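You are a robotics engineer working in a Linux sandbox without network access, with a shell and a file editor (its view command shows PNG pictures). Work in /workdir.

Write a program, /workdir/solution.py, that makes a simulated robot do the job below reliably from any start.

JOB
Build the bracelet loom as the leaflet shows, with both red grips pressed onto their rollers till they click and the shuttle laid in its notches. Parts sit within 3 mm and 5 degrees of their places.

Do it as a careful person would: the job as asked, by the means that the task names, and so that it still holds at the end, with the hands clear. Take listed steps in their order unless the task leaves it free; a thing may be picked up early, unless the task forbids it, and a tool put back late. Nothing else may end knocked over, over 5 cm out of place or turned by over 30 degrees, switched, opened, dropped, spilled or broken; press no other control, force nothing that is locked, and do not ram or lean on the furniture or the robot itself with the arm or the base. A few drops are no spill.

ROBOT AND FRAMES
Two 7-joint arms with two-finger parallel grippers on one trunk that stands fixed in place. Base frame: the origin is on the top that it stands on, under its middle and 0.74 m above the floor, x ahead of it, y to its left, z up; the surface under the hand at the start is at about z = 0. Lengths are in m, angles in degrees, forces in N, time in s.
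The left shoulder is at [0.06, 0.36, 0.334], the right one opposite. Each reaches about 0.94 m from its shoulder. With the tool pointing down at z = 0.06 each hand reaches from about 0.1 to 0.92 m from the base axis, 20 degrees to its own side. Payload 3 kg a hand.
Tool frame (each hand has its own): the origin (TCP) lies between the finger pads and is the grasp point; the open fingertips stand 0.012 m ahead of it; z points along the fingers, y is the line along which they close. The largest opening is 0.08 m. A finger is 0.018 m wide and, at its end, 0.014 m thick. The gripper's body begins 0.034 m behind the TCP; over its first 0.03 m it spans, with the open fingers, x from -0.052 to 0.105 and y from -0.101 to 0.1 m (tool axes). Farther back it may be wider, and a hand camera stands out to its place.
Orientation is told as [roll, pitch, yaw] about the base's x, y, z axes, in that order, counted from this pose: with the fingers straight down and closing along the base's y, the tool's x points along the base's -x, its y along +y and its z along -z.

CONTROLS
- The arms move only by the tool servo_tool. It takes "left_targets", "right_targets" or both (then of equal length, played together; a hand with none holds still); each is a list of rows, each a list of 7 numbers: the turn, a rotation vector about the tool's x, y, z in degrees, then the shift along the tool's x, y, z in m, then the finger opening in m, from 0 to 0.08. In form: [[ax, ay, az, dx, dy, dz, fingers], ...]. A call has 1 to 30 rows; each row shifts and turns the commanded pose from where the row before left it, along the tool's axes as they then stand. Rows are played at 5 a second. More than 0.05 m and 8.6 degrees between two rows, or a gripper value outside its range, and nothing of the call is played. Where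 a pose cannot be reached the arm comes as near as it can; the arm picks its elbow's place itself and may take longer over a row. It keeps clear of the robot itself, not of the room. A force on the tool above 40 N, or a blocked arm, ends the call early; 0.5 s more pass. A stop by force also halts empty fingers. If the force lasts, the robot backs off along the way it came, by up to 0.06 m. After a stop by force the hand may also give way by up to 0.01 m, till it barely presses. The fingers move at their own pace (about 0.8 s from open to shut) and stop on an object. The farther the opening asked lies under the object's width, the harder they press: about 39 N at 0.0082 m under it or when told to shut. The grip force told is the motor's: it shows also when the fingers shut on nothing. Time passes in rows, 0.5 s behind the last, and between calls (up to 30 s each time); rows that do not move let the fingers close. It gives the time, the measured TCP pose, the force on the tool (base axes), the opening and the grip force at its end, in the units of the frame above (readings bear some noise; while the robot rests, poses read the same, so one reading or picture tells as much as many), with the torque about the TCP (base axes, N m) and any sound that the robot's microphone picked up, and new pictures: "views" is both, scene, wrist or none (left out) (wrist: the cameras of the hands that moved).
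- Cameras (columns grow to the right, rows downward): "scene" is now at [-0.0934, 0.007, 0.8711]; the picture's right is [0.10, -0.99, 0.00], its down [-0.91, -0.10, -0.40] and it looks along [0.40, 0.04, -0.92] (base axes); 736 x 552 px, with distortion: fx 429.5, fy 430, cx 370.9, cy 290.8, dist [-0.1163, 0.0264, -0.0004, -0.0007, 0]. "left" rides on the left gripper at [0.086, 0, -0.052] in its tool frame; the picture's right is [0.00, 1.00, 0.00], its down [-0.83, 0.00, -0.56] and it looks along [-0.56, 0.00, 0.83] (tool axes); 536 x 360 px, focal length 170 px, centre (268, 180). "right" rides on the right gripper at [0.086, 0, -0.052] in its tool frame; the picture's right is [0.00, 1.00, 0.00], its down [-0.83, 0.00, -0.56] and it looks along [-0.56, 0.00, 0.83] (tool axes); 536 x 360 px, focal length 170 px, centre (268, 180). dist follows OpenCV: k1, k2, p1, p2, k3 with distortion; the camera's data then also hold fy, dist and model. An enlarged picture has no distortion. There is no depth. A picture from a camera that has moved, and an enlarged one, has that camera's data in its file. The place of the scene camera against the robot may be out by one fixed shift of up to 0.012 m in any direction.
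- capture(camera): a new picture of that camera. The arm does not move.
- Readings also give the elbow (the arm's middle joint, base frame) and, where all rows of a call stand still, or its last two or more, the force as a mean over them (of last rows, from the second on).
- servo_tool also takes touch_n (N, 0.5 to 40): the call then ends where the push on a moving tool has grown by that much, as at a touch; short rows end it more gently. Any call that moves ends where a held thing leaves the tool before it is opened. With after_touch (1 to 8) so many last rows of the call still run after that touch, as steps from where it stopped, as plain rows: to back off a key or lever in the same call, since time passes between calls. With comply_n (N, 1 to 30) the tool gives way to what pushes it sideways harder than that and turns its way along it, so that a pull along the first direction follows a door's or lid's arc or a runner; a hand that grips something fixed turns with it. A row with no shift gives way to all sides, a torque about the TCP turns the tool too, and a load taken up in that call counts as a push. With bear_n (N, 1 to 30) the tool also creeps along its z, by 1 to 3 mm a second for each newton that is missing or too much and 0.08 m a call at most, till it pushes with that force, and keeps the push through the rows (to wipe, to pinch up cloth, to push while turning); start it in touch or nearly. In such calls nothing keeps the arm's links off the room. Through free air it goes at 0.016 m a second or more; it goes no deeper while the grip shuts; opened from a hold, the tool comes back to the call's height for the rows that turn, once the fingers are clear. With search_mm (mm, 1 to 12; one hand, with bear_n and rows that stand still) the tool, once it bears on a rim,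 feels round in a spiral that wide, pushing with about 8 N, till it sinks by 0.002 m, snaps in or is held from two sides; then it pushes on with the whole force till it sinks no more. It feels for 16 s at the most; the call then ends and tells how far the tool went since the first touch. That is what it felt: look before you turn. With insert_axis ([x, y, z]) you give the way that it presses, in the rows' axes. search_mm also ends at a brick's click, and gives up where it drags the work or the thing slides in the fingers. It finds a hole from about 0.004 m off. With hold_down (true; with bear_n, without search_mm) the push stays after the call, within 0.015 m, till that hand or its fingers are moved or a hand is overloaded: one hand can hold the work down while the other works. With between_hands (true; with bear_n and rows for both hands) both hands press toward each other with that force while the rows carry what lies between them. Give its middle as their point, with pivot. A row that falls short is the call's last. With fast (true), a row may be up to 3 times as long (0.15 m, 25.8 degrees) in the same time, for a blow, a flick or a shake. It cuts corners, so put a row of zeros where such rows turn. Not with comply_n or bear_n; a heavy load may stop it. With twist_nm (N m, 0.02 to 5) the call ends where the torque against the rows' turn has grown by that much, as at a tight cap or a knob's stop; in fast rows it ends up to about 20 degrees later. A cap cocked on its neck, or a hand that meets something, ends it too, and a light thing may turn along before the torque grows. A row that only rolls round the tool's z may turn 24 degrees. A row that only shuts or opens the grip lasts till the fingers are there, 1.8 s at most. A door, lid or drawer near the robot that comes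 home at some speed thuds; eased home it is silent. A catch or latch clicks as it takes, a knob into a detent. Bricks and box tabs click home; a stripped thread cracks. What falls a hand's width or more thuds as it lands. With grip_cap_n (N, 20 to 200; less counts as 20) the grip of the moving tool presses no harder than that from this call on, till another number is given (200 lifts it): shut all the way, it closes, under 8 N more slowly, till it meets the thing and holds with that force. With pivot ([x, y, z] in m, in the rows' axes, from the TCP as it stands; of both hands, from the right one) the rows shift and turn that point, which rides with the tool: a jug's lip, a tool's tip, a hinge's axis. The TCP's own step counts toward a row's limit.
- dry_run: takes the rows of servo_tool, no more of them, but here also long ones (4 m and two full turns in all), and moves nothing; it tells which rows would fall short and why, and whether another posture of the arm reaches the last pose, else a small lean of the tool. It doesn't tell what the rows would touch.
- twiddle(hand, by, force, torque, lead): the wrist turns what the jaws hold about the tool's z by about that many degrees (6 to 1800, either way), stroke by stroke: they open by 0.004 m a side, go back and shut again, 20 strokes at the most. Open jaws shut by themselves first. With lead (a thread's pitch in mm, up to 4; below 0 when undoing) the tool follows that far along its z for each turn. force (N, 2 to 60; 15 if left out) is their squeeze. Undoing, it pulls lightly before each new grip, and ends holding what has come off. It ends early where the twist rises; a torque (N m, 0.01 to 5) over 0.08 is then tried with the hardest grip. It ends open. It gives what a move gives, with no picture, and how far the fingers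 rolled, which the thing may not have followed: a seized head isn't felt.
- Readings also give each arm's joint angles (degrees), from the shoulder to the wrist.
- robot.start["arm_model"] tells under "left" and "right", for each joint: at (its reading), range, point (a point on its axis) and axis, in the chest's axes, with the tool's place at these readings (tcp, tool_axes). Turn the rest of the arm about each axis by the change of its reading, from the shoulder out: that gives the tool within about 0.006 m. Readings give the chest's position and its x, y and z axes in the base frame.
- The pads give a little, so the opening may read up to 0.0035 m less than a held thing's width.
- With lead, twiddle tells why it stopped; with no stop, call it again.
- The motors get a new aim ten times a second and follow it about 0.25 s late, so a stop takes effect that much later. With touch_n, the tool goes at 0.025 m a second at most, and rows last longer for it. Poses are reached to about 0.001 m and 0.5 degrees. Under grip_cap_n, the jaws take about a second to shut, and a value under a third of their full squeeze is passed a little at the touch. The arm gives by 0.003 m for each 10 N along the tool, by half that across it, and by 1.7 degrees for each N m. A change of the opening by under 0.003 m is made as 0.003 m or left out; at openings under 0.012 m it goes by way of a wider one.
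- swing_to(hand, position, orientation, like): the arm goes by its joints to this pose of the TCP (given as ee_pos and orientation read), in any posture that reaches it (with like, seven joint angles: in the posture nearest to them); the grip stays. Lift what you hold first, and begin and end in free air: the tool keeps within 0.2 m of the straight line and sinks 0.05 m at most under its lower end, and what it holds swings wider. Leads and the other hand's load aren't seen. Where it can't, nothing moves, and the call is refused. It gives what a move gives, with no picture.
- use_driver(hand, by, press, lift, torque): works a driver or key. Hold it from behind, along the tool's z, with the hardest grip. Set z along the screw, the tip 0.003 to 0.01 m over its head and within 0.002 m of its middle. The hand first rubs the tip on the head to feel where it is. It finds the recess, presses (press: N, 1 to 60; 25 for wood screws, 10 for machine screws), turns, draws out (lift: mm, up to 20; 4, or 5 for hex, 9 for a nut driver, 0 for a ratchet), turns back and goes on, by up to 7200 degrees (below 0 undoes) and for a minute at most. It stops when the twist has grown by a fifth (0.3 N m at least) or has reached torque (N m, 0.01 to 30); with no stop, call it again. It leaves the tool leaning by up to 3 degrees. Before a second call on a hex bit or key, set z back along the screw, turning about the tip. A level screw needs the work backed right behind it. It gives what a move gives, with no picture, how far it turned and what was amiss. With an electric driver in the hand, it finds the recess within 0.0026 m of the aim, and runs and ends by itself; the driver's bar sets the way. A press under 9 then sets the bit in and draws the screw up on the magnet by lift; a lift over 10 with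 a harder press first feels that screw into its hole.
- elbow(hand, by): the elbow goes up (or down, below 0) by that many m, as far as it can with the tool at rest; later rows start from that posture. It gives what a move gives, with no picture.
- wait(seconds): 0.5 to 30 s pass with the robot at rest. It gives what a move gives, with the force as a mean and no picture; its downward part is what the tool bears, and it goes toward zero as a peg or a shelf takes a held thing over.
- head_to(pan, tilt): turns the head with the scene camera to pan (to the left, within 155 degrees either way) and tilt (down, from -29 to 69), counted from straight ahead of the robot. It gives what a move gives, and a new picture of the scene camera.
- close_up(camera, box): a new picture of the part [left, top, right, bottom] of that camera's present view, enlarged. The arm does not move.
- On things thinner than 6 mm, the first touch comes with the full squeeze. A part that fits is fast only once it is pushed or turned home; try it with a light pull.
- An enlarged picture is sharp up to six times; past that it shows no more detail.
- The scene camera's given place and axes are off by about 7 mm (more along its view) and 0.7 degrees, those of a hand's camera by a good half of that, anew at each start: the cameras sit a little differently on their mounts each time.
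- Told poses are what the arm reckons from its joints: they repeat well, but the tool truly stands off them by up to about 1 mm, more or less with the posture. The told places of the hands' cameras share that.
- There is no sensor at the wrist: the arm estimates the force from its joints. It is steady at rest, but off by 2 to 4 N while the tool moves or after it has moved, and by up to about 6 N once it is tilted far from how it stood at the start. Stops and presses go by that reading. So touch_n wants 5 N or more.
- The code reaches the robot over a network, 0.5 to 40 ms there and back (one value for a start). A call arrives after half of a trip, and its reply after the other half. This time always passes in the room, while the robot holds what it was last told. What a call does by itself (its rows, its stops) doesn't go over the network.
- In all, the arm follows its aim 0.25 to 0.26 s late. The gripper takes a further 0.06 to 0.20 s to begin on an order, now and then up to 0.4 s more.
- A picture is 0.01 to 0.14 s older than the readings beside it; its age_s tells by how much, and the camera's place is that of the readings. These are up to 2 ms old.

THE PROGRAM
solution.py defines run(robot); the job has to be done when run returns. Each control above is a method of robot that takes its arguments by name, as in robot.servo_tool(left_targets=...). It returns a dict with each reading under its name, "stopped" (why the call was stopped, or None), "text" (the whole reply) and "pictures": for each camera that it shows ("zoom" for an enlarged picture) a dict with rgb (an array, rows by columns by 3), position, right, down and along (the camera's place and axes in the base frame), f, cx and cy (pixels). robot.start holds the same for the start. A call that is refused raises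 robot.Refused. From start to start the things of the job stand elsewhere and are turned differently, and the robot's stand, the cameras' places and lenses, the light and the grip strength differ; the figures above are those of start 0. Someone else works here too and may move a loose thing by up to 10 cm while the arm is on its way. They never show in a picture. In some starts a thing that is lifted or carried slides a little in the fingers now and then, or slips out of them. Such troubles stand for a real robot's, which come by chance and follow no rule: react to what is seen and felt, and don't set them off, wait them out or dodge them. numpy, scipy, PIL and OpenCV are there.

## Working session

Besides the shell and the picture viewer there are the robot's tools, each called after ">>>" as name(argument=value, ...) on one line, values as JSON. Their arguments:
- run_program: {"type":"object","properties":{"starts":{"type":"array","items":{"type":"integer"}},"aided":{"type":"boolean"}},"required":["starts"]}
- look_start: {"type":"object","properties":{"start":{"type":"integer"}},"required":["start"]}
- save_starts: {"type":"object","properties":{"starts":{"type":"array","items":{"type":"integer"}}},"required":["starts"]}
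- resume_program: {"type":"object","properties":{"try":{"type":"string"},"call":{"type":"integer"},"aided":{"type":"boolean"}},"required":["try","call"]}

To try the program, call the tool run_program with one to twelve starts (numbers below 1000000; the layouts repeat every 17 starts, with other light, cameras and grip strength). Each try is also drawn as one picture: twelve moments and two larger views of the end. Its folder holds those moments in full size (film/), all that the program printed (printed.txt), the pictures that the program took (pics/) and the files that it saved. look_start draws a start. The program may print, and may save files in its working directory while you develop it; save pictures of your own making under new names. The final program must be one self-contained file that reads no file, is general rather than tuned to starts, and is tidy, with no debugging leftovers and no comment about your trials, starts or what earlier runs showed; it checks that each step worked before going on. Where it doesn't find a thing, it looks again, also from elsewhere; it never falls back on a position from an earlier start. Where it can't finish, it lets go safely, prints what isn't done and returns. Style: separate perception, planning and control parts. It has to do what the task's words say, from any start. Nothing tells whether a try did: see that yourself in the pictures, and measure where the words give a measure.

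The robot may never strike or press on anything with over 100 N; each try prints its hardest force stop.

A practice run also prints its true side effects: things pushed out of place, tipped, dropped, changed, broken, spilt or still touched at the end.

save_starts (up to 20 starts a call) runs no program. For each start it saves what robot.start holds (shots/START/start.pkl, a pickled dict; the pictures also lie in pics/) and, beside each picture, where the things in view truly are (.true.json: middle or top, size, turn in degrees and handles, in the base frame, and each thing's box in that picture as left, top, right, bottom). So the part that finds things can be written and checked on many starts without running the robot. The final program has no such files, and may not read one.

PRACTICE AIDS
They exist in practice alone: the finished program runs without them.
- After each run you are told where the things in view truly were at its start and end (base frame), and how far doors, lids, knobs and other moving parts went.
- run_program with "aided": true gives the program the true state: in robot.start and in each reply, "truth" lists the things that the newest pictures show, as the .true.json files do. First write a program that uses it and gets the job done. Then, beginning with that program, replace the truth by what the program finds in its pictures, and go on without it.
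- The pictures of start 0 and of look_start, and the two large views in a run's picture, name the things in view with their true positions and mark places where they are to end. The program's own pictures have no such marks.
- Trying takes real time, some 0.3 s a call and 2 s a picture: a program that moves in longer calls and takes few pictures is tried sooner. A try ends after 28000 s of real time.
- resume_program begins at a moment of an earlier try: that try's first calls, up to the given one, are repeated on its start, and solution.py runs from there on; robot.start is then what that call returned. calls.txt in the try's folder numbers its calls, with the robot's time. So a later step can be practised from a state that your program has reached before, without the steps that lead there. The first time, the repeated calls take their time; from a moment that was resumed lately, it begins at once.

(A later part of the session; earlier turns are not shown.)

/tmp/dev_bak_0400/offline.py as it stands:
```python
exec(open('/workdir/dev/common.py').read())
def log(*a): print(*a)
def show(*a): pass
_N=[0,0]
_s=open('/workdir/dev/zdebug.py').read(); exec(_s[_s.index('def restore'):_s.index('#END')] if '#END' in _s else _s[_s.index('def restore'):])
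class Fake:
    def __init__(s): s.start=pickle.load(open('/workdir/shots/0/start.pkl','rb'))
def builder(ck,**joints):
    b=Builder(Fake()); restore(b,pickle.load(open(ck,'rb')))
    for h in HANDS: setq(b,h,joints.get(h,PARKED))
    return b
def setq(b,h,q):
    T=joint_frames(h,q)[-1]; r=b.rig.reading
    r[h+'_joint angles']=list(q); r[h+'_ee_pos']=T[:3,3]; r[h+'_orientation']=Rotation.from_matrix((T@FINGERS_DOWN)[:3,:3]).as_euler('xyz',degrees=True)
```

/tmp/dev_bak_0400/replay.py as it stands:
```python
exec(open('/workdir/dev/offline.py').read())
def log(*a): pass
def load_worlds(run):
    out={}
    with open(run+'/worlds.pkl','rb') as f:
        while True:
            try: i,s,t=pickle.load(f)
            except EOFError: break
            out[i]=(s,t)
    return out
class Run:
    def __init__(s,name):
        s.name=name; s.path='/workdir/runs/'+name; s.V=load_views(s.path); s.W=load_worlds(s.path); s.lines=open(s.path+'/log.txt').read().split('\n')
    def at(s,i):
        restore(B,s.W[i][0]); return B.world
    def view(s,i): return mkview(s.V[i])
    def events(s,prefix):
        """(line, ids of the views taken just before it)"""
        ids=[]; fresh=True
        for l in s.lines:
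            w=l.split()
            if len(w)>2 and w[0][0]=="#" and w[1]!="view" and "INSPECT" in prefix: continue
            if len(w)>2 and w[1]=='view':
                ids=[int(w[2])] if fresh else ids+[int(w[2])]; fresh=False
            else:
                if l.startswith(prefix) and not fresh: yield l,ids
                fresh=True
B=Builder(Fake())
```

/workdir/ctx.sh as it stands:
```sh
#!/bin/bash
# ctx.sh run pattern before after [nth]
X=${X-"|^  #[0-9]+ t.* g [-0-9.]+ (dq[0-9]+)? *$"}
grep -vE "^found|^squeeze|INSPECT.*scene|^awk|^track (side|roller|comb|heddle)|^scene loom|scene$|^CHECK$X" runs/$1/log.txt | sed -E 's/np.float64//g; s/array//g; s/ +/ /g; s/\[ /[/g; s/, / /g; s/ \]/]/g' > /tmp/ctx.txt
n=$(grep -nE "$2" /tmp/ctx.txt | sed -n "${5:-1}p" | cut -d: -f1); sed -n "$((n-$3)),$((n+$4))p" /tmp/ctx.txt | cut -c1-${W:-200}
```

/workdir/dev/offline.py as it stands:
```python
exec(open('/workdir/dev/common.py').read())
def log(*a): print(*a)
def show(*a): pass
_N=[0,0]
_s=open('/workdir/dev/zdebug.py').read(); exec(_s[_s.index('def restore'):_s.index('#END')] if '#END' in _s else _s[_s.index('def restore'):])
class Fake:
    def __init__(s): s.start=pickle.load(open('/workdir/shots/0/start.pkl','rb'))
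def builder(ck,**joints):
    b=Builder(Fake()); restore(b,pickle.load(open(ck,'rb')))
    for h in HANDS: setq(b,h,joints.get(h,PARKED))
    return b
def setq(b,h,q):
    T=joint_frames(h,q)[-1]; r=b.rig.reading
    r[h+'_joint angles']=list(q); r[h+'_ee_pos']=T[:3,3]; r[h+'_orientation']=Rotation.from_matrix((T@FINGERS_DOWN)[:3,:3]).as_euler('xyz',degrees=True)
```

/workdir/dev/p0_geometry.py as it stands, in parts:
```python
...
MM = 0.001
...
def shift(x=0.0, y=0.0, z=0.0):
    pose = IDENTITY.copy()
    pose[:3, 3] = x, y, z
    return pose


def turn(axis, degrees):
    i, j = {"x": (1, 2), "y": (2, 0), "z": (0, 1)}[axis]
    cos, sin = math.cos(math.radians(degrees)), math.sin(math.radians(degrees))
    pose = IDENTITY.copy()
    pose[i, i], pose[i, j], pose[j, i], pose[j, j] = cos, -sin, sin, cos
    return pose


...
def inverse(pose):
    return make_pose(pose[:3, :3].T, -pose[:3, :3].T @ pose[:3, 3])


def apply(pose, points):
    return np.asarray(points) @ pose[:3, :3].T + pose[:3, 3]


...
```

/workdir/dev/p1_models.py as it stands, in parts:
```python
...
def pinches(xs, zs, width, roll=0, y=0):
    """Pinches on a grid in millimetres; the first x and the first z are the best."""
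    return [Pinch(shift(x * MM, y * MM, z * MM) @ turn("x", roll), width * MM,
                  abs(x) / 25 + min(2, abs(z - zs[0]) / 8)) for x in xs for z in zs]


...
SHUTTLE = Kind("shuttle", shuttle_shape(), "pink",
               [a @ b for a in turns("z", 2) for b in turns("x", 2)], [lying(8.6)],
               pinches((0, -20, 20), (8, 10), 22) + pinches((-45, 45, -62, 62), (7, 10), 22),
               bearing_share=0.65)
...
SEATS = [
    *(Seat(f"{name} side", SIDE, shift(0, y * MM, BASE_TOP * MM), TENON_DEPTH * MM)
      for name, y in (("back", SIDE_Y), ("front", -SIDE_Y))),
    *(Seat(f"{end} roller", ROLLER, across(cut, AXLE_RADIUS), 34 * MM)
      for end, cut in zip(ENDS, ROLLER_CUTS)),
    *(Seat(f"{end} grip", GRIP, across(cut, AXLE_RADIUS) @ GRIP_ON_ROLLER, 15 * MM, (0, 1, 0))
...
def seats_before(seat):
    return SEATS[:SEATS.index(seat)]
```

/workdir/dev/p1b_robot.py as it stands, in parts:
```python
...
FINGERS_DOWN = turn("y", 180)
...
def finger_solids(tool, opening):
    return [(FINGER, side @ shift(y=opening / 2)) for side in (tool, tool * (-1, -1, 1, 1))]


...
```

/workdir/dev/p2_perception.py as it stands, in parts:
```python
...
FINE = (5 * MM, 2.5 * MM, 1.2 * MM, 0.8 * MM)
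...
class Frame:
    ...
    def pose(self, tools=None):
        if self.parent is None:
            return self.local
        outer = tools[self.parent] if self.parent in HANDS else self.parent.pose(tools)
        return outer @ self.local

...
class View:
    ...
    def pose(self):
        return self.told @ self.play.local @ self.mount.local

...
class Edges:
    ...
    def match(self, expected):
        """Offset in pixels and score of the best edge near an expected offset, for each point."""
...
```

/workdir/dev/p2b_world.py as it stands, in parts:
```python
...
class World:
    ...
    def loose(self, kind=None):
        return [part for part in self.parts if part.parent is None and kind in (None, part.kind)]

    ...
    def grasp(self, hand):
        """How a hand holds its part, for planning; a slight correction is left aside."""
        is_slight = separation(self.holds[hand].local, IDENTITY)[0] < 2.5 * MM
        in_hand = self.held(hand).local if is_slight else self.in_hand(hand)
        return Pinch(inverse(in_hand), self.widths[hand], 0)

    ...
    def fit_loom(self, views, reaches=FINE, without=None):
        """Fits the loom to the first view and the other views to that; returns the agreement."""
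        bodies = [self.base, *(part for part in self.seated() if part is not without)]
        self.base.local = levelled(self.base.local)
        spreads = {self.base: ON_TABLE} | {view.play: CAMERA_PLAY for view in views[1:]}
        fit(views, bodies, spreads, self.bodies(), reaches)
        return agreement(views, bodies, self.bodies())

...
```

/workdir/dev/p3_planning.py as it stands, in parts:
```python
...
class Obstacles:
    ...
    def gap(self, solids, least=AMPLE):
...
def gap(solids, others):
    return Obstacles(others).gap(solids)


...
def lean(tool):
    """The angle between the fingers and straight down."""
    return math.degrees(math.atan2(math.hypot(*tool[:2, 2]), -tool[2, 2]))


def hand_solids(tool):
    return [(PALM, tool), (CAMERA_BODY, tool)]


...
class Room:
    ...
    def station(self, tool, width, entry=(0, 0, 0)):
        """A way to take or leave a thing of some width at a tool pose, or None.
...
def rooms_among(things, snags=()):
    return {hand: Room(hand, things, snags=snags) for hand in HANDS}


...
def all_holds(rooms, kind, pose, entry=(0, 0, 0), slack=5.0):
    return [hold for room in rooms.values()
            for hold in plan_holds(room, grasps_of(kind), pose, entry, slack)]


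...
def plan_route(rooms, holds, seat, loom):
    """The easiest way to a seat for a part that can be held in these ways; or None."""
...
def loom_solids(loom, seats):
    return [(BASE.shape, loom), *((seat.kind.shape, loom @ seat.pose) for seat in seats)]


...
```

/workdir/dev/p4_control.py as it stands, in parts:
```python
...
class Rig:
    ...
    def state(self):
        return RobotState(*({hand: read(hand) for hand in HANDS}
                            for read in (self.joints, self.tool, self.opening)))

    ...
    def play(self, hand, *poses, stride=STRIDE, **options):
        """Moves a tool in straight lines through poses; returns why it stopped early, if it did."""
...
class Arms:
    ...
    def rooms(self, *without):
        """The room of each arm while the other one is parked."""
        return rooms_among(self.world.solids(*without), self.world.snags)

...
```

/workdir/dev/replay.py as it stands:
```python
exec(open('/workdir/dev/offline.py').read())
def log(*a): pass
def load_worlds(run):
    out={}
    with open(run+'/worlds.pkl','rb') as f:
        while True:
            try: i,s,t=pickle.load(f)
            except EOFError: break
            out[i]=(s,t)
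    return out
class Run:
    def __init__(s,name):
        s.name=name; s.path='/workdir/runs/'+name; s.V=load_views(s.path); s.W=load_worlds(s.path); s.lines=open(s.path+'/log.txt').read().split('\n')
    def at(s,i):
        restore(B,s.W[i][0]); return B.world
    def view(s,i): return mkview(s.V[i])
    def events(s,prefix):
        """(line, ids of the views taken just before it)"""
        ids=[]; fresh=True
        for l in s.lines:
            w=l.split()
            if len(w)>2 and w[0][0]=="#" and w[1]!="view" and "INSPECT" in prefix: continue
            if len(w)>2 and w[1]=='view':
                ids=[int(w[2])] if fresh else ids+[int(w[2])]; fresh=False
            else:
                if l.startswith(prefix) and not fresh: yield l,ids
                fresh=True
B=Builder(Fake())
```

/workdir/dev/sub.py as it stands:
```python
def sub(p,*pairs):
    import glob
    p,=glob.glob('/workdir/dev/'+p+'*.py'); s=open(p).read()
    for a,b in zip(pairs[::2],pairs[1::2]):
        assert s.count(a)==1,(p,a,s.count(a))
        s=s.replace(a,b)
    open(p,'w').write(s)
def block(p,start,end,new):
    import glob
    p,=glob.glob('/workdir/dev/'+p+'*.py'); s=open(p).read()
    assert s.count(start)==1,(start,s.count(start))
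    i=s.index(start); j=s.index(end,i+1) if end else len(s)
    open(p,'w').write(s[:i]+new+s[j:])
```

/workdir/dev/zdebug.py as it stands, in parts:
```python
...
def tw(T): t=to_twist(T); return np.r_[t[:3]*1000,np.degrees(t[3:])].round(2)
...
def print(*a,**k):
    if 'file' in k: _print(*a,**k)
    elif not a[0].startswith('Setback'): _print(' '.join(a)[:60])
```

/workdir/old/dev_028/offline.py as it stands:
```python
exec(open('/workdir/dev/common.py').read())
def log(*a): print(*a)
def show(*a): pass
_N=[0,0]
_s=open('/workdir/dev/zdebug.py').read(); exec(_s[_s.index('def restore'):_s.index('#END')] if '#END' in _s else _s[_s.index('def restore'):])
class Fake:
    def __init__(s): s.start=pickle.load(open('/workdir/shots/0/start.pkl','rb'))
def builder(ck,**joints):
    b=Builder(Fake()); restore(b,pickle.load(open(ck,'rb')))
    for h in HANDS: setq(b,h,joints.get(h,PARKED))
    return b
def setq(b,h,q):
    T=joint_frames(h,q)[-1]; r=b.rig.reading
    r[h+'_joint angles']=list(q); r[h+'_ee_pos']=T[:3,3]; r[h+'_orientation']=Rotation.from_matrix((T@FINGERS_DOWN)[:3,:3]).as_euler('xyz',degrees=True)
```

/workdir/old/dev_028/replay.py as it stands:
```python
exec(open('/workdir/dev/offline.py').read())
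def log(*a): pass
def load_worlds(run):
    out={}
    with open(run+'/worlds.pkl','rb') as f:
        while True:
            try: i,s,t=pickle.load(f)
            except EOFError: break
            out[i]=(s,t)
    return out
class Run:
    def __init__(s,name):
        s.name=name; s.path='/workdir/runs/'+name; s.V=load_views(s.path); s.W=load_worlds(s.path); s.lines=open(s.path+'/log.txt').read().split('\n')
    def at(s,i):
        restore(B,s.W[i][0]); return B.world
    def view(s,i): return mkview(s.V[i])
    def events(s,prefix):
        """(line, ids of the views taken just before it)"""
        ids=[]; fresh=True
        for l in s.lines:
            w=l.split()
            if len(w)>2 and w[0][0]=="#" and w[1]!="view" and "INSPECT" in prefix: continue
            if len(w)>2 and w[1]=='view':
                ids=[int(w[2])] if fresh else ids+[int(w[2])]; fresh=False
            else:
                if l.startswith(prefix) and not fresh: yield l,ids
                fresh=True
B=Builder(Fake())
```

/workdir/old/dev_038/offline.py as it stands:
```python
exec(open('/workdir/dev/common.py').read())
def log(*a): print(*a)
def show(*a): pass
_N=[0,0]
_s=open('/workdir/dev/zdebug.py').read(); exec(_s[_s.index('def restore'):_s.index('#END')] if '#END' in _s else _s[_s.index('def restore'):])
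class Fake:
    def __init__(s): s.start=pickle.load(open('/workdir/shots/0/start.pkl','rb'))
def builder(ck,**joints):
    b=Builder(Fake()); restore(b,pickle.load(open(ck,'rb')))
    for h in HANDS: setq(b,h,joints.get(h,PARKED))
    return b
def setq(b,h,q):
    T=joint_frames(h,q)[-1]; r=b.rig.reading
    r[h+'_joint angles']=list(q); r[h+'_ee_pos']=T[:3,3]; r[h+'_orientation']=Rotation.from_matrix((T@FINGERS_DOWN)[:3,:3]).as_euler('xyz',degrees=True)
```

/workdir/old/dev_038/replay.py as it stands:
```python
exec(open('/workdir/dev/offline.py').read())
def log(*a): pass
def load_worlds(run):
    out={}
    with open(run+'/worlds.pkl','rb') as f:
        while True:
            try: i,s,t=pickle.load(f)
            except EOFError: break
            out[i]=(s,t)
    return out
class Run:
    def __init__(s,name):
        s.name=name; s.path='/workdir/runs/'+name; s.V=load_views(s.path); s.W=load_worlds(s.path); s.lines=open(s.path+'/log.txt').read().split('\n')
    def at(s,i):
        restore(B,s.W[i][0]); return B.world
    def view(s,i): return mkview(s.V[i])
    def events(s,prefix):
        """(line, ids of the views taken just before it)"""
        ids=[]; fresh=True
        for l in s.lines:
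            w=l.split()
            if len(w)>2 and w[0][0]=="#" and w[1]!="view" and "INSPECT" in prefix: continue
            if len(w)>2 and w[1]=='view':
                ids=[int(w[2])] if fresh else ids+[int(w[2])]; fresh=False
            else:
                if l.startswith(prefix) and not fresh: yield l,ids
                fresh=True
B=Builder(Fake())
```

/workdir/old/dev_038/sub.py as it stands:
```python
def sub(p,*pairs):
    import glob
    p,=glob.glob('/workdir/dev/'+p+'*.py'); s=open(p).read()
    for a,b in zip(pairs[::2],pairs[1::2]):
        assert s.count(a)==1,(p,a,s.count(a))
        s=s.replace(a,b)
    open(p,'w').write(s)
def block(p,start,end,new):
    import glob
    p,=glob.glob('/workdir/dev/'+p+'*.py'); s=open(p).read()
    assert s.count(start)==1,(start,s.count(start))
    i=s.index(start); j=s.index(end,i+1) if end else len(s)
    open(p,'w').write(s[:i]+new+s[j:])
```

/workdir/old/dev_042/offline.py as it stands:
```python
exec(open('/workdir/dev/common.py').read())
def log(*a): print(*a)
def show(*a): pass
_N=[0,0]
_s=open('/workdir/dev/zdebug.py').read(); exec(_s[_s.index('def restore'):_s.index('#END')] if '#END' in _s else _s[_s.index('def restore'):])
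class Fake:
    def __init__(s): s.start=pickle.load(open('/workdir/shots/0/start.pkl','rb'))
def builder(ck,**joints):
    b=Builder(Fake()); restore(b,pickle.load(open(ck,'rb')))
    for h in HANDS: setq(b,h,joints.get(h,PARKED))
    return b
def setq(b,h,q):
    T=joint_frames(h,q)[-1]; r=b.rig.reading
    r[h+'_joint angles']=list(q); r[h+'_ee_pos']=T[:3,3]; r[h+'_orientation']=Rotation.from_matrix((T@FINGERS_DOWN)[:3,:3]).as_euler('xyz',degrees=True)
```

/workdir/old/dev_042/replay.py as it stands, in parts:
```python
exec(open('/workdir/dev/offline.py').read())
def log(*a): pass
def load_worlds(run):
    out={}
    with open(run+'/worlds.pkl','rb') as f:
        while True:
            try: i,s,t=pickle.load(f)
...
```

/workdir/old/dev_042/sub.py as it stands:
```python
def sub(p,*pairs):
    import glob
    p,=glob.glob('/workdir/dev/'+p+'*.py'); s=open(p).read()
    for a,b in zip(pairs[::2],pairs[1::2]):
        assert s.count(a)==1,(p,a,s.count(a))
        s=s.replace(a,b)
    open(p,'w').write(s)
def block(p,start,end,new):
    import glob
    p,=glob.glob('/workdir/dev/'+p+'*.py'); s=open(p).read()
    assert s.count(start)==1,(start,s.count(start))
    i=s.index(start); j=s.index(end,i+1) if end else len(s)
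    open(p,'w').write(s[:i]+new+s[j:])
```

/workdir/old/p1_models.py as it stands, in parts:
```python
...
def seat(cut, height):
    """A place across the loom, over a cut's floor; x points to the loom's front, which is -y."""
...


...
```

```bash
cd /workdir; X="" W=170 ./ctx.sh 044_start127 "shuttle has slid" 10 8 | grep -v "swing_to"; grep -h "^loom" runs/04[1-4]*/log.txt | grep -c "play \[0. 0. 0. 0. 0. 0.\]"; grep -h "===== slide" runs/04[1-4]*/log.txt | wc -l
```

```text
 #555 view 186 left
loom 0.85 base [0.58 0.97 -0.05 0.01 0.05 0.1] play [-1.13 0.59 0.69 0.11 0.16 0.13]
track shuttle (0.8 ([-0.32 -0.1  0.6  -0.03 -0.07 -0.14])) (0.81 ([-0.39 -0.18 0.68 -0.76 -0.14 -0.17])) (0.81 ([-0.38 -0.18 0.69 -0.77 -0.14 -0.17]))
 #556 t836.2 servo_tool right 2 {'touch_n': 10.5} [0.2416 -0.0077 0.1011] [-0.1 -0.2 28.3] F [0.9 0.3 0.0] M [0.11 0.03 -0.12] g 0.0231 
 #557 t837.3 servo_tool right 3 [0.2415 -0.0086 0.1009] [-0.1 -0.2 28.3] F [1.0 0.1 -0.1] M [0.0 0.08 -0.27] g 0.0231 
 #558 view 187 right
 #559 view 188 left
loom 0.82 base [0.01 -0.13 -0.32 -0.02 0.06 -0.04] play [-1.05 0.26 0.81 0.11 0.15 0.18]
track shuttle (0.55 ([0.37 0.18 -0.89 -0.04 0.34 0.41])) (0.85 ([-0.12 -0.9  0.8  -10.74 -0.1  0.05]))
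SLID
SETBACK the shuttle has slid in the fingers or its place has moved 
 #561 t842.9 servo_tool right 2 {'touch_n': 14} [0.2411 -0.0082 0.1602] [0.0 -0.2 28.3] F [0.5 0.1 1.7] M [0.06 0.04 -0.15] g 0.023 
 #562 view 189 right
track shuttle (0.83 ([1.64 -0.32 -0.89 -0.  0.06 -0.04])) (0.82 ([1.95 -0.55 -1.45 -1.94 0.53 -0.08])) (0.64 ([2.63 1.29 -5.21 1.62 6.99 0.79]))
deliver shuttle right None
 #565 t858.0 servo_tool right 30 {'touch_n': 7} [0.4805 -0.4599 0.0661] [-0.1 0.1 -89.9] F [0.6 0.8 2.3] M [0.01 -0.23 -0.32] g 0.023 
 #566 t862.2 servo_tool right 22 {'touch_n': 7} [0.4794 -0.4596 0.0178] [-0.1 0.1 -89.9] F [1.0 -1.2 3.0] M [0.05 0.07 -0.23] g 0.023 STOP stopped in row 18 (right hand):
19
19
```

```bash
cd /workdir; sed -n 1,214p dev/p1_models.py; cat dev/t_shut.py; python dev/t_shut.py 04
```

```text
# ======================================================================================
# Models: the kit, the loom that the leaflet shows, and the robot
# ======================================================================================

BASE_TOP = 22
SIDE_Y = 45
SIDE_TOP = 56
TENON_X, TENON_DEPTH = 80, 12
AXLE_RADIUS, AXLE_TIP, AXLE_TAIL = 5, 68, -53
# The cuts in a side's upper edge, in millimetres: middle, width and height of the floor.
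ROLLER_CUTS = ((-105, 11, 30), (105, 11, 30))
COMB_CUTS = ((-65, 7, 44), (65, 7, 44))
HEDDLE_CUT = (-18, 9, 38)
SHUTTLE_CUT = (25, 25.5, 49)


def base_shape():
    inner, outer, half = SIDE_Y - 6.1, SIDE_Y + 6.1, 15.1
    heights = (9, BASE_TOP)
    pieces = [box((-140, 140), (-66, 66), (0, 9))]
    pieces += [box((-140, 140), ys, heights)
               for ys in ((-66, -outer), (-inner, inner), (outer, 66))]
    pieces += [box(xs, ys, heights) for ys in ((-outer, -inner), (inner, outer)) for xs in (
        (-140, -TENON_X - half), (half - TENON_X, TENON_X - half), (TENON_X + half, 140))]
    shape = Shape([(piece, "brown") for piece in pieces])
    on_outside = (np.abs(shape.edge_points[:, :2]) > shape.high[:2] - MM).any(axis=1)
    shape.bevel = 2.3 * MM * on_outside
    return shape


def side_shape():
    cuts = sorted([*ROLLER_CUTS, *COMB_CUTS, HEDDLE_CUT, SHUTTLE_CUT])
    walls = [-130, *(x + sign * width / 2 for x, width, _ in cuts for sign in (-1, 1)), 130]
    pieces = [box((-130, 130), (-6, 6), (0, 30))]
    pieces += [box((x - width / 2, x + width / 2), (-6, 6), (30, floor))
               for x, width, floor in cuts if floor > 30]
    for left, right in zip(walls[::2], walls[1::2]):
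        a, b = (4 if abs(wall) == 130 else 1.3 for wall in (left, right))
        pieces.append(plate([(left, 30), (right, 30), (left, SIDE_TOP - a), (left + a, SIDE_TOP),
                             (right - b, SIDE_TOP), (right, SIDE_TOP - b)], 12))
    for x in (-TENON_X, TENON_X):
        pieces.append(plate([(x + sign * half, z) for sign in (-1, 1)
                             for half, z in ((15, 0), (15, -9), (13.5, -TENON_DEPTH))], 12))
    return Shape([(piece, "wood") for piece in pieces], bevel=0.5 * MM)


def roller_shape():
    drum = lathe([(-38, 12), (-36, 14), (36, 14), (38, 12)], 8, phase=0.5)
    long_end = lathe([(38, AXLE_RADIUS), (AXLE_TIP - 2, AXLE_RADIUS), (AXLE_TIP, 3.6)], 16)
    short_end = lathe([(AXLE_TAIL, AXLE_RADIUS), (-38, AXLE_RADIUS)], 16)
    return Shape([(drum, "wood"), (long_end, "steel"), (short_end, "steel")])


def grip_shape():
    """The bore opens toward +x; the origin lies in the middle of the ribbed ring."""
    core = lathe([(-14, 12), (-11, 15), (7, 15)], 24)
    rib = np.vstack([box((-7, 7), (-3.4, 3.4), (14.5,)), box((-7, 7), (-0.8, 0.8), (16.7,))])
    ribs = [apply(turn("x", angle), rib) for angle in range(0, 360, 30)]
    cap = lathe([(-14.1, 12), (-14, 12)], 24)
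    # The bore's rim tells the two ends apart, so its edge counts threefold.
    bore_rims = [(lathe([(7, AXLE_RADIUS), (7.1, AXLE_RADIUS)], 16), "any")] * 3
    return Shape([(piece, "red") for piece in [core, cap, *ribs]] + bore_rims)


def comb_shape():
    pieces = [box((-62, 62), (-3, 3), (8, 28)), box((-35, 35), (-3, 3), (28, 32)),
              plate([(s * x, z) for s in (-1, 1) for x, z in ((38.4, 8), (38.4, 1.5), (37, 0))], 6)]
    hook = ((51.6, 8), (51.6, 3), (54.5, 0), (58.5, 0), (62, 3.5), (62, 8))
    pieces += [plate([(sign * x, z) for x, z in hook], 6) for sign in (-1, 1)]
    return Shape([(piece, "teal") for piece in pieces], bevel=0.3 * MM)


def heddle_shape():
    pieces = [box((-37, 37), (-4, 4), (0, 72)), box((-60, -37), (-4, 4), (30, 52)),
              box((37, 60), (-4, 4), (30, 52))]
    return Shape([(piece, "white") for piece in pieces], bevel=0.5 * MM)


def shuttle_shape():
    prong = ((31, 0), (65, 0), (75, 7), (75, 12), (31, 12))
    pieces = [(np.array([(sx * x, sy * y, z) for x, y in prong for z in (-2.5, 2.5)]) * MM, "wood")
              for sx in (-1, 1) for sy in (-1, 1)]
    yarn = lathe([(-31, 12.5), (31, 12.5)], 16) * (1, 1, 8.6 / 12.5)
    return Shape(pieces + [(yarn, "pink")])


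def leaflet_shape():
    """A propped-up board with a white margin; the origin is the middle of its foot."""
    margin = [box((-210, 210), (0, 2), zs) for zs in ((0, 8), (289, 297))]
    margin += [box(xs, (0, 2), (8, 289)) for xs in ((-210, -202), (202, 210))]
    pieces = [(piece, "white") for piece in margin] + [(box((-202, 202), (0, 2), (8, 289)), "any")]
    prop = np.vstack([box((-205, 205), (5, 135), (0,)), box((-205, 205), (135,), (255,))])
    board = [(apply(turn("x", -27), piece), colour) for piece, colour in pieces]
    return Shape(board + [(prop, "any")])


@dataclass
class Pinch:
    """A way to hold a part: the tool's pose on it, the width there and how much it is disliked."""
    pose: np.ndarray
    width: float
    cost: float


def pinches(xs, zs, width, roll=0, y=0):
    """Pinches on a grid in millimetres; the first x and the first z are the best."""
    return [Pinch(shift(x * MM, y * MM, z * MM) @ turn("x", roll), width * MM,
                  abs(x) / 25 + min(2, abs(z - zs[0]) / 8)) for x in xs for z in zs]


def edge_pinches(xs, z, width, thickness):
    """Pinches from edge to edge, for a plate that lies on either face."""
    return [pinch for sign in (-1, 1)
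            for pinch in pinches(xs, (z,), width, roll=90, y=sign * (15 - thickness / 2))]


@dataclass(eq=False)
class Kind:
    """A kind of part, with the turns that leave it alike, its ways to lie and to be held."""
    name: str
    shape: Shape
    colour: str
    twins: list
    lies: list
    pinches: list = field(default_factory=list)
    rest: Shape = None
    tilts: tuple = (0, 15, 30, 45, 60, 75)
    stand_backs: tuple = (0,)
    bearing_share: float = 0.0


def turns(axis, count):
    return [turn(axis, 360 * k / count) for k in range(count)]


def lying(height, axis="x", degrees=0):
    return shift(z=height * MM) @ turn(axis, degrees)


LEAFLET = Kind("leaflet", leaflet_shape(), "white", turns("z", 1), [lying(0)])
BASE = Kind("base", base_shape(), "brown", turns("z", 2), [lying(0)])
SIDE = Kind("side", side_shape(), "wood", turns("z", 1),
            [lying(18), lying(6, "x", 90), lying(6, "x", -90)],
            pinches((0, -42, 49, -85, 85), (36, 46, 16), 12)
            + edge_pinches((0, -42, 49, -119, 119), 28, 56, 12),
            rest=Shape([(box((-107, 107), (-23, 23), (-18, -12)), "steel"),
                        (box((-107, 107), (-13, 13), (-12, 10)), "steel")]))
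ROLLER = Kind("roller", roller_shape(), "wood", turns("x", 8), [lying(13)],
              pinches((0, -14, 14, -27, 27), (2.5,), 26))
GRIP = Kind("grip", grip_shape(), "red", turns("x", 12),
            [lying(16.4), lying(7, "y", 90), lying(14, "y", -90)],
            pinches((-10, -7, -3, 3), (0,), 33), tilts=(0, 15, 35, 45, 55, 75), stand_backs=(0, 6))
COMB = Kind("comb", comb_shape(), "teal", turns("z", 2), [lying(6), lying(3, "x", 90)],
            pinches((0, -24, 24), (28, 33, 38.3, 4), 6) + pinches((-52, 52), (20,), 6)
            + edge_pinches((0, -24, 24), 16, 32, 6) + edge_pinches((-55, 55), 14, 28, 6),
            rest=Shape([(box((-35, 35), (-25, 25), (-6, 0)), "steel"),
                        (box((-35, 35), (-9, 9), (0, 12)), "steel")]))
HEDDLE = Kind("heddle", heddle_shape(), "white", turns("z", 2), [lying(6), lying(4, "x", 90)],
              pinches((0, -24, 24), (66, 6), 8) + pinches((-50, 50), (41,), 8)
              + edge_pinches((-50, 50), 41, 22, 8), rest=COMB.rest)
# The shuttle's width is given as it is when squeezed, so that the fingers open little at its seat.
SHUTTLE = Kind("shuttle", shuttle_shape(), "pink",
               [a @ b for a in turns("z", 2) for b in turns("x", 2)], [lying(8.6)],
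               pinches((0, -20, 20), (8, 10), 22) + pinches((-45, 45, -62, 62), (7, 10), 22),
               bearing_share=0.65)
KIT = ((SHUTTLE, 1), (SIDE, 2), (ROLLER, 2), (GRIP, 2), (COMB, 2), (HEDDLE, 1))
UNSURVEYED = Shape([(box((0, 700), (-800, 800), (0, 80)), "any")])


@dataclass(eq=False)
class Seat:
    """A part's place in the loom's frame, and the stroke over which it slides in."""
    name: str
    kind: Kind
    pose: np.ndarray
    depth: float
    direction: tuple = (0, 0, -1)

    def way_in(self, loom):
        return loom[:3, :3] @ self.direction

    def entry(self, loom):
        """The level shift from the seat to where the part is brought down."""
        return tuple(-(self.depth + 0.012) * self.way_in(loom) * LEVEL)


def across(cut, height):
    """A pose across the loom, over a cut's floor; x points to the loom's front, which is -y."""
    x, _, floor = cut
    return shift(x * MM, 0, (BASE_TOP + floor + height) * MM) @ turn("z", -90)


ENDS = ("left", "right")
GRIP_ON_ROLLER = shift(x=60.5 * MM) @ turn("z", 180)
SEATS = [
    *(Seat(f"{name} side", SIDE, shift(0, y * MM, BASE_TOP * MM), TENON_DEPTH * MM)
      for name, y in (("back", SIDE_Y), ("front", -SIDE_Y))),
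    *(Seat(f"{end} roller", ROLLER, across(cut, AXLE_RADIUS), 34 * MM)
      for end, cut in zip(ENDS, ROLLER_CUTS)),
    *(Seat(f"{end} grip", GRIP, across(cut, AXLE_RADIUS) @ GRIP_ON_ROLLER, 15 * MM, (0, 1, 0))
      for end, cut in zip(ENDS, ROLLER_CUTS)),
    *(Seat(f"{end} comb", COMB, across(cut, -8), 20 * MM) for end, cut in zip(ENDS, COMB_CUTS)),
    Seat("heddle", HEDDLE, across(HEDDLE_CUT, -30), 48 * MM),
    Seat("shuttle", SHUTTLE, across(SHUTTLE_CUT, 2.5), 7 * MM)]


def seats_of(kind):
    return [seat for seat in SEATS if seat.kind is kind]


def seats_before(seat):
    return SEATS[:SEATS.index(seat)]
import glob,re,sys
for f in sorted(sum((glob.glob(f'runs/{p}*/log.txt') for p in sys.argv[1:]),[])):
    L=open(f).read().split('\n'); 
    for i,l in enumerate(L):
        m=re.match(r'===== (clear )?shuttle (left|right)',l)
        if not m: continue
        h=m[2]; gs=[]; z=None; ex=[]
        for k in L[i+1:]:
            if k.startswith(('=====','CHECKPOINT')): break
            r=re.search(r't[\d.]+ \w+ '+h+r' .*?\[([-\d.]+), ([-\d.]+), ([-\d.]+)\] \[.* g ([-\d.]+)',k)
            if r and float(r[4])<.026:
                z=z or float(r[3]); g=round(float(r[4])*1e4)
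                if not gs or gs[-1]!=g: gs.append(g)
            if k.startswith(('felt','searched')): ex.append(' '.join(k.split()[:2]))
            if k.startswith(('SLID','TESTDROP')): ex.append(k[:4])
            if k.startswith('INSPECT shuttle'): ex.append(re.sub(' +',' ',k[k.rindex('['):]))
        if z and 'TEST' not in ex: print(f[5:-8],'C' if m[1] else ' ',z,gs,*ex)
041_start102 C 0.0187 [219] SLID
041_start102 C 0.0159 [235]
041_start102   0.0184 [235, 231, 233] felt 2.69 searched 1.89 felt 1.39 [-3.57 0.86 1.32 -0.97 -0.12 -0.01]
041_start102   0.0843 [235, 226, 223]
041_start102   0.0186 [235] felt 1.05 [-0.24 -0.14 1.48 -0.49 -0.15 -0.44]
041_start103   0.0161 [222] felt 0.92 [ 1.92 0.11 0.76 0.88 0.09 -0.13]
041_start104   0.0188 [234] felt 0.75 [-0.86 0.73 1.11 1.73 -0.02 0.54]
041_start105   0.019 [235] felt 1.4 [-0.48 0.08 1.27 1. -0.2 0. ]
041_start106   0.0186 [236] felt 0.79 [ 0.21 0.81 1.26 1.01 -0.18 0.2 ]
041_start107   0.0187 [234] felt 1.11 [ 0.28 -0.45 1.19 0.91 0.05 -0.76]
041_start108   0.0182 [234] felt 0.75 [ 0.33 -0.73 1.25 -1.1 0.09 0.5 ]
041_start109   0.0158 [221] SLID SLID
041_start109   0.0188 [235] felt 1.25 [-0.61 0.69 1.22 0.88 0.27 0.2 ]
042_start110   0.0163 [238] felt 0.49 [ 0.66 0.45 1.05 0.52 0.18 -0.21]
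042_start112   0.016 [222] felt 1.62 [-1.45 -0.57 0.76 1.09 -0.03 0.1 ]
042_start113   0.0157 [221] felt 0.65 [-0.61 -0.35 0.8 0.65 -0.37 0.58]
042_start115   0.0187 [235] felt 0.85 [ 0.51 -0.47 1.24 -0.97 0.35 0.9 ]
042_start116   0.019 [222] felt 1.4 [ 0.26 -0.39 0.92 0.92 -0.14 -0.01]
042_start118   0.0187 [235] felt 1.42 [ 0.29 0.23 0.99 -0.79 -0.05 -0.07]
043_start111   0.0186 [220]
043_start111   0.0171 [235] felt 1.34 [ 0.43 0.7 1.15 -0.87 -0.12 -0.43]
043_start114   0.0186 [238] felt 0.42 [-0.62 -0.34 1.02 -0.8 -0.02 -0.13]
043_start117   0.0166 [235] felt 1.25 [0.01 0.03 1.32 1.33 0.12 0.56]
044_start119 C 0.0188 [221, 220, 218]
044_start119   0.0165 [235] felt 0.64 [-0.36 -0.78 1.32 0.18 0.05 0.6 ]
044_start120   0.0156 [220] felt 0.91 [ 0.85 -0.88 0.59 0.97 0.15 -0.06]
044_start121   0.0162 [235] felt 0.97 [0.17 0.35 1.17 1.57 0.11 0.86]
044_start122   0.0166 [236] felt 0.92 [ 0.15 0.35 1.19 0.8 0.11 -0.1 ]
044_start124   0.0165 [235] felt 1.36 [-0.44 -0.05 1.19 -0.4 0.03 0.17]
044_start125   0.019 [236, 226] SLID
044_start125   0.0186 [236, 229, 226] SLID felt 4.26 searched 3.76 felt 3.46 searched 3.36
044_start125   0.0182 [236]
044_start125   0.0164 [236] felt 0.83 [-0.17 -0.18 1.25 0. 0.2 -0.68]
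044_start126   0.0185 [237, 0]
044_start126   0.0155 [222] SLID felt 0.28 [0.32 0.06 0.63 1.96 0.51 0.09]
044_start127   0.0162 [234, 231, 230] SLID
044_start127   0.0167 [234] felt 1.2 [-0.1 -0.45 1.09 0.88 0.13 -0.35]
```

```bash
cd /workdir; cat > /tmp/t3.py <<'E'
exec(open('/workdir/dev/offline.py').read())
loom=shift(.33,0,0); seat=SEATS[-1]
room=rooms_among(loom_solids(loom,seats_before(seat)))['right']
for z in (6,7,8,9,10):
  for tilt in (0,15):
    T=loom@seat.pose@shift(0,0,z*MM)@FINGERS_DOWN@turn('y',tilt)
    s=room.station(T,.022)
    print(z,tilt,s and (round(s.opening*1000,1),round(s.cost,2)),[round(room.on_table.gap(finger_solids(T,o*MM))*1000,1) for o in (24,28,31,36,44)],round(room.on_table.gap(hand_solids(T))*1000,1))
E
python /tmp/t3.py
```

```text
6 0 None [np.float64(1.5), np.float64(0.0), np.float64(-1.2), np.float64(-2.0), np.float64(-1.4)] 13.5
6 15 None [np.float64(1.0), np.float64(-1.0), np.float64(-2.0), np.float64(-2.0), np.float64(-2.5)] 7.6
7 0 (28.0, np.float64(1.54)) [np.float64(2.2), np.float64(0.6), np.float64(-0.6), np.float64(-2.5), np.float64(-0.8)] 14.5
7 15 None [np.float64(1.0), np.float64(-1.0), np.float64(-1.0), np.float64(-2.5), np.float64(-2.0)] 8.6
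8 0 (28.0, np.float64(1.54)) [np.float64(2.8), np.float64(1.2), np.float64(-0.1), np.float64(-2.1), np.float64(-0.3)] 15.5
8 15 None [np.float64(1.0), np.float64(-0.4), np.float64(-1.0), np.float64(-2.4), np.float64(-1.4)] 9.6
9 0 (28.0, np.float64(1.55)) [np.float64(3.4), np.float64(1.7), np.float64(0.5), np.float64(-1.6), np.float64(-4.5)] 16.5
9 15 None [np.float64(1.0), np.float64(0.1), np.float64(-1.1), np.float64(-2.5), np.float64(-0.9)] 10.5
10 0 (28.0, np.float64(1.55)) [np.float64(3.9), np.float64(2.0), np.float64(1.1), np.float64(-1.0), np.float64(-4.3)] 17.5
10 15 (28.0, np.float64(2.11)) [np.float64(1.8), np.float64(0.7), np.float64(-0.6), np.float64(-2.0), np.float64(-0.3)] 11.3
```

```bash
cd /workdir; python - <<'E'
exec(open('dev/sub.py').read())
sub('p1_','pinches((0, -20, 20), (8, 10), 22)','pinches((0, -20, 20), (8,), 22)')
E
cat > dev/t_shut2.py <<'E'
exec(open('/workdir/dev/offline.py').read())
import re
for f in sorted(sum((glob.glob(f'runs/{p}*/log.txt') for p in sys.argv[1:]),[])):
    L=open(f).read().split('\n')
    for i,l in enumerate(L):
        if l.startswith('CHECKPOINT'): ck=l.split()[1]
        if re.match(r'===== shuttle',l):
            b=builder(f[:-7]+f'ck{ck}.pkl'); w=b.world; p=w.loose(SHUTTLE)[0]; rooms=b.arms.rooms(p)
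            r=plan_route(rooms,all_holds(rooms,SHUTTLE,p.local),SEATS[-1],w.base.local)
            print(f[5:-8],l[14:],'->',r and (r.first.hand,round(float(r.cost),1),round(lean(r.first.station.tool)),(r.first.grasp.pose[:3,3]*1000).round().tolist(),'stage'*(r.stage is not None)))
            break
E
python dev/t_shut2.py 041 042 043 044
```

```text
041_start102 right 1.7 lean 0 -> ('right', 1.3, 0, [0.0, 0.0, 8.0], '')
041_start103 right 3.8 lean 0 -> ('right', 3.9, 0, [-62.0, 0.0, 7.0], '')
041_start104 right 2.5 lean 0 -> ('right', 2.1, 0, [0.0, 0.0, 8.0], '')
041_start105 right 3.5 lean 0 -> ('right', 3.1, 0, [20.0, -0.0, 8.0], '')
041_start106 right 2.9 lean 0 -> ('right', 2.4, 0, [20.0, -0.0, 8.0], '')
041_start107 right 1.9 lean 0 -> ('right', 1.4, 0, [0.0, 0.0, 8.0], '')
041_start108 right 1.6 lean 0 -> ('right', 1.6, 0, [0.0, 0.0, 8.0], '')
041_start109 right 3.9 lean 0 -> ('right', 3.9, 0, [62.0, -0.0, 7.0], '')
042_start110 right 1.5 lean 0 -> ('right', 1.5, 0, [0.0, 0.0, 8.0], '')
042_start112 right 6.6 lean 0 -> ('right', 6.6, 0, [-62.0, 0.0, 7.0], '')
042_start113 left 3.6 lean 0 -> ('left', 3.6, 0, [62.0, -0.0, 7.0], '')
042_start115 right 2.3 lean 0 -> ('right', 2.8, 0, [0.0, 0.0, 8.0], '')
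042_start116 right 8.2 lean 15 -> ('right', 8.2, 15, [62.0, -0.0, 10.0], '')
042_start118 right 2.3 lean 15 -> ('right', 3.0, 0, [-20.0, 0.0, 8.0], '')
043_start111 right 11.0 lean 15 -> ('right', 11.0, 15, [-62.0, 0.0, 10.0], 'stage')
043_start114 right 3.2 lean 15 -> ('right', 5.5, 0, [-62.0, 0.0, 10.0], '')
043_start117 right 1.2 lean 0 -> ('right', 1.2, 0, [0.0, 0.0, 8.0], '')
044_start119 right 1.3 lean 0 -> ('right', 1.3, 0, [0.0, 0.0, 8.0], '')
044_start120 right 3.8 lean 0 -> ('right', 3.8, 0, [-62.0, 0.0, 7.0], '')
044_start121 right 2.1 lean 0 -> ('right', 2.1, 0, [0.0, 0.0, 8.0], '')
044_start122 right 3.2 lean 0 -> ('right', 3.2, 0, [20.0, -0.0, 8.0], '')
044_start124 right 1.1 lean 0 -> ('right', 1.1, 0, [0.0, 0.0, 8.0], '')
044_start125 right 1.6 lean 0 -> ('right', 1.6, 0, [0.0, 0.0, 8.0], '')
044_start126 right 3.2 lean 15 -> ('right', 4.0, 0, [62.0, -0.0, 7.0], '')
044_start127 right 1.4 lean 0 -> ('right', 1.4, 0, [0.0, 0.0, 8.0], '')
```

```bash
cd /workdir; cat > dev/t_still.py <<'E'
exec(open('/workdir/dev/replay.py').read())
import re
def inserts(R,kinds):
    cur=None; ids=[]
    for l in R.lines:
        w=l.split()
        if l.startswith(('deliver','=====','CHECKPOINT','SETBACK')):
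            if cur and len(cur[2])>1 and cur[0] in kinds: yield cur
            cur=(w[1],w[2],[]) if l.startswith('deliver') else None
        if len(w)>2 and w[1]=='view': ids=ids[-1:]+[int(w[2])]
        if l.startswith('loom') and cur and ids not in cur[2]: cur[2].append(ids)
if __name__=='__main__' and sys.argv[0].endswith('t_still.py'):
  for run in sorted(sum((glob.glob(f'runs/{p}*') for p in sys.argv[1:]),[])):
    R=Run(run[5:])
    for kind,hand,pairs in inserts(R,('grip','roller')):
        w=R.at(pairs[0][1]); vs=[R.view(i) for i in pairs[0]]; w.fit_loom(vs); B0=w.base.local
        p=apply(inverse(B0),R.view(pairs[1][0]).state.tools[hand][:3,3]); out=[]
        for pr in pairs[1:3]:
            v=R.view(pr[1]); d=tw(inverse(vs[1].told)@v.told); v.told=vs[1].told@vs[1].play.local
            w.base.local=B0; s=w.fit_loom([v],FINE[1:]); out+=[d[3:],round(s,2),((apply(inverse(B0)@w.base.local,p)-p)*1000).round(1)]
        print(run[5:],kind,*out)
E
python dev/t_still.py 043_start111 044_start12[0-3] | cut -c1-150 | head -30
```

```text
043_start111 roller [0. 0. 0.] 0.8 [ 0.   0.1 -0. ] [0. 0. 0.] 0.83 [ 0.1  0.1 -0. ]
043_start111 roller [0. 0. 0.] 0.91 [ 0.  0. -0.] [0. 0. 0.] 0.9 [-0. -0.  0.]
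043_start111 grip [0. 0. 0.] 0.55 [1.3 0.2 0.3] [0. 0. 0.] 0.66 [3.1 1.  0.4]
043_start111 grip [0. 0. 0.] 0.61 [ 0.2 -0.3  0.4] [0. 0. 0.] 0.68 [3.1 1.  0.3]
043_start111 grip [0. 0. 0.] 0.99 [-0.3 -0.  -0. ] [0. 0. 0.] 0.97 [-0.2 -0.  -0. ]
044_start120 roller [0. 0. 0.] 0.91 [0. 0. 0.] [0. 0. 0.] 0.9 [ 0. -0.  0.]
044_start120 roller [0. 0. 0.] 0.92 [-0.1  0.  -0.1] [0. 0. 0.] 0.94 [-0.2  0.1 -0.1]
044_start120 grip [0. 0. 0.] 0.93 [0.7 0.1 0.3] [0. 0. 0.] 0.93 [0.7 0.1 0.2]
044_start120 grip [0. 0. 0.] 0.79 [-0.3  0.2  0.3] [0. 0. 0.] 0.77 [-0.3  0.1  0.2]
044_start121 roller [0. 0. 0.] 0.94 [-0.1  0.   0. ] [0. 0. 0.] 0.9 [ 0. -0.  0.]
044_start121 roller [0. 0. 0.] 0.79 [-0.   0.1 -0.1] [0. 0. 0.] 0.8 [-0.   0.2 -0. ]
044_start121 grip [0. 0. 0.] 0.9 [-0.3  0.1 -0.2] [0. 0. 0.] 0.88 [-0.2  0.1 -0.1]
044_start121 grip [0. 0. 0.] 0.97 [ 0.1  0.1 -0. ] [0. 0. 0.] 0.96 [0.1 0.1 0. ]
044_start122 roller [0. 0. 0.] 0.88 [ 0.1  0.1 -0. ] [0. 0. 0.] 0.86 [ 0.1  0.2 -0. ]
044_start122 roller [0. 0. 0.] 0.87 [ 0.1 -0.1  0. ] [0. 0. 0.] 0.87 [ 0.2 -0.  -0. ]
044_start122 grip [0. 0. 0.] 0.95 [ 0.7 -0.1  0.2] [ 0.   -0.08 -0.06] 0.92 [ 0.4 -0.   0.1]
044_start122 grip [0. 0. 0.] 0.96 [ 0.7 -0.2  0.4] [0. 0. 0.] 0.94 [ 0.8 -0.1  0.5]
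044_start123 roller [0. 0. 0.] 0.89 [-0.2 -0.1  0.2] [0. 0. 0.] 0.88 [-0.1 -0.   0.2]
044_start123 roller [0. 0. 0.] 0.93 [ 0.  -0.1  0. ] [0. 0. 0.] 0.94 [ 0.  -0.1  0. ]
044_start123 grip [0. 0. 0.] 0.81 [ 0.4 -0.3 -0.1]
044_start123 grip [0. 0. 0.] 0.79 [ 0.4 -0.3 -0.1]
044_start123 grip [0. 0. 0.] 0.38 [-0.8 -0.3  0.2]
044_start123 grip [0. 0. 0.] 0.78 [ 0.4 -0.3 -0.1]
044_start123 grip [0. 0. 0.] 0.33 [ 0.7  0.2 -0.2] [0. 0. 0.] 0.33 [ 0.7  0.2 -0.2]
044_start123 grip [0. 0. 0.] 0.78 [ 0.3 -0.4 -0. ]
044_start123 grip [0. 0. 0.] 0.78 [ 0.2 -0.4 -0. ]
044_start123 grip [ 0.    0.09 -0.04] 0.79 [ 0.4 -0.3 -0.2]
```

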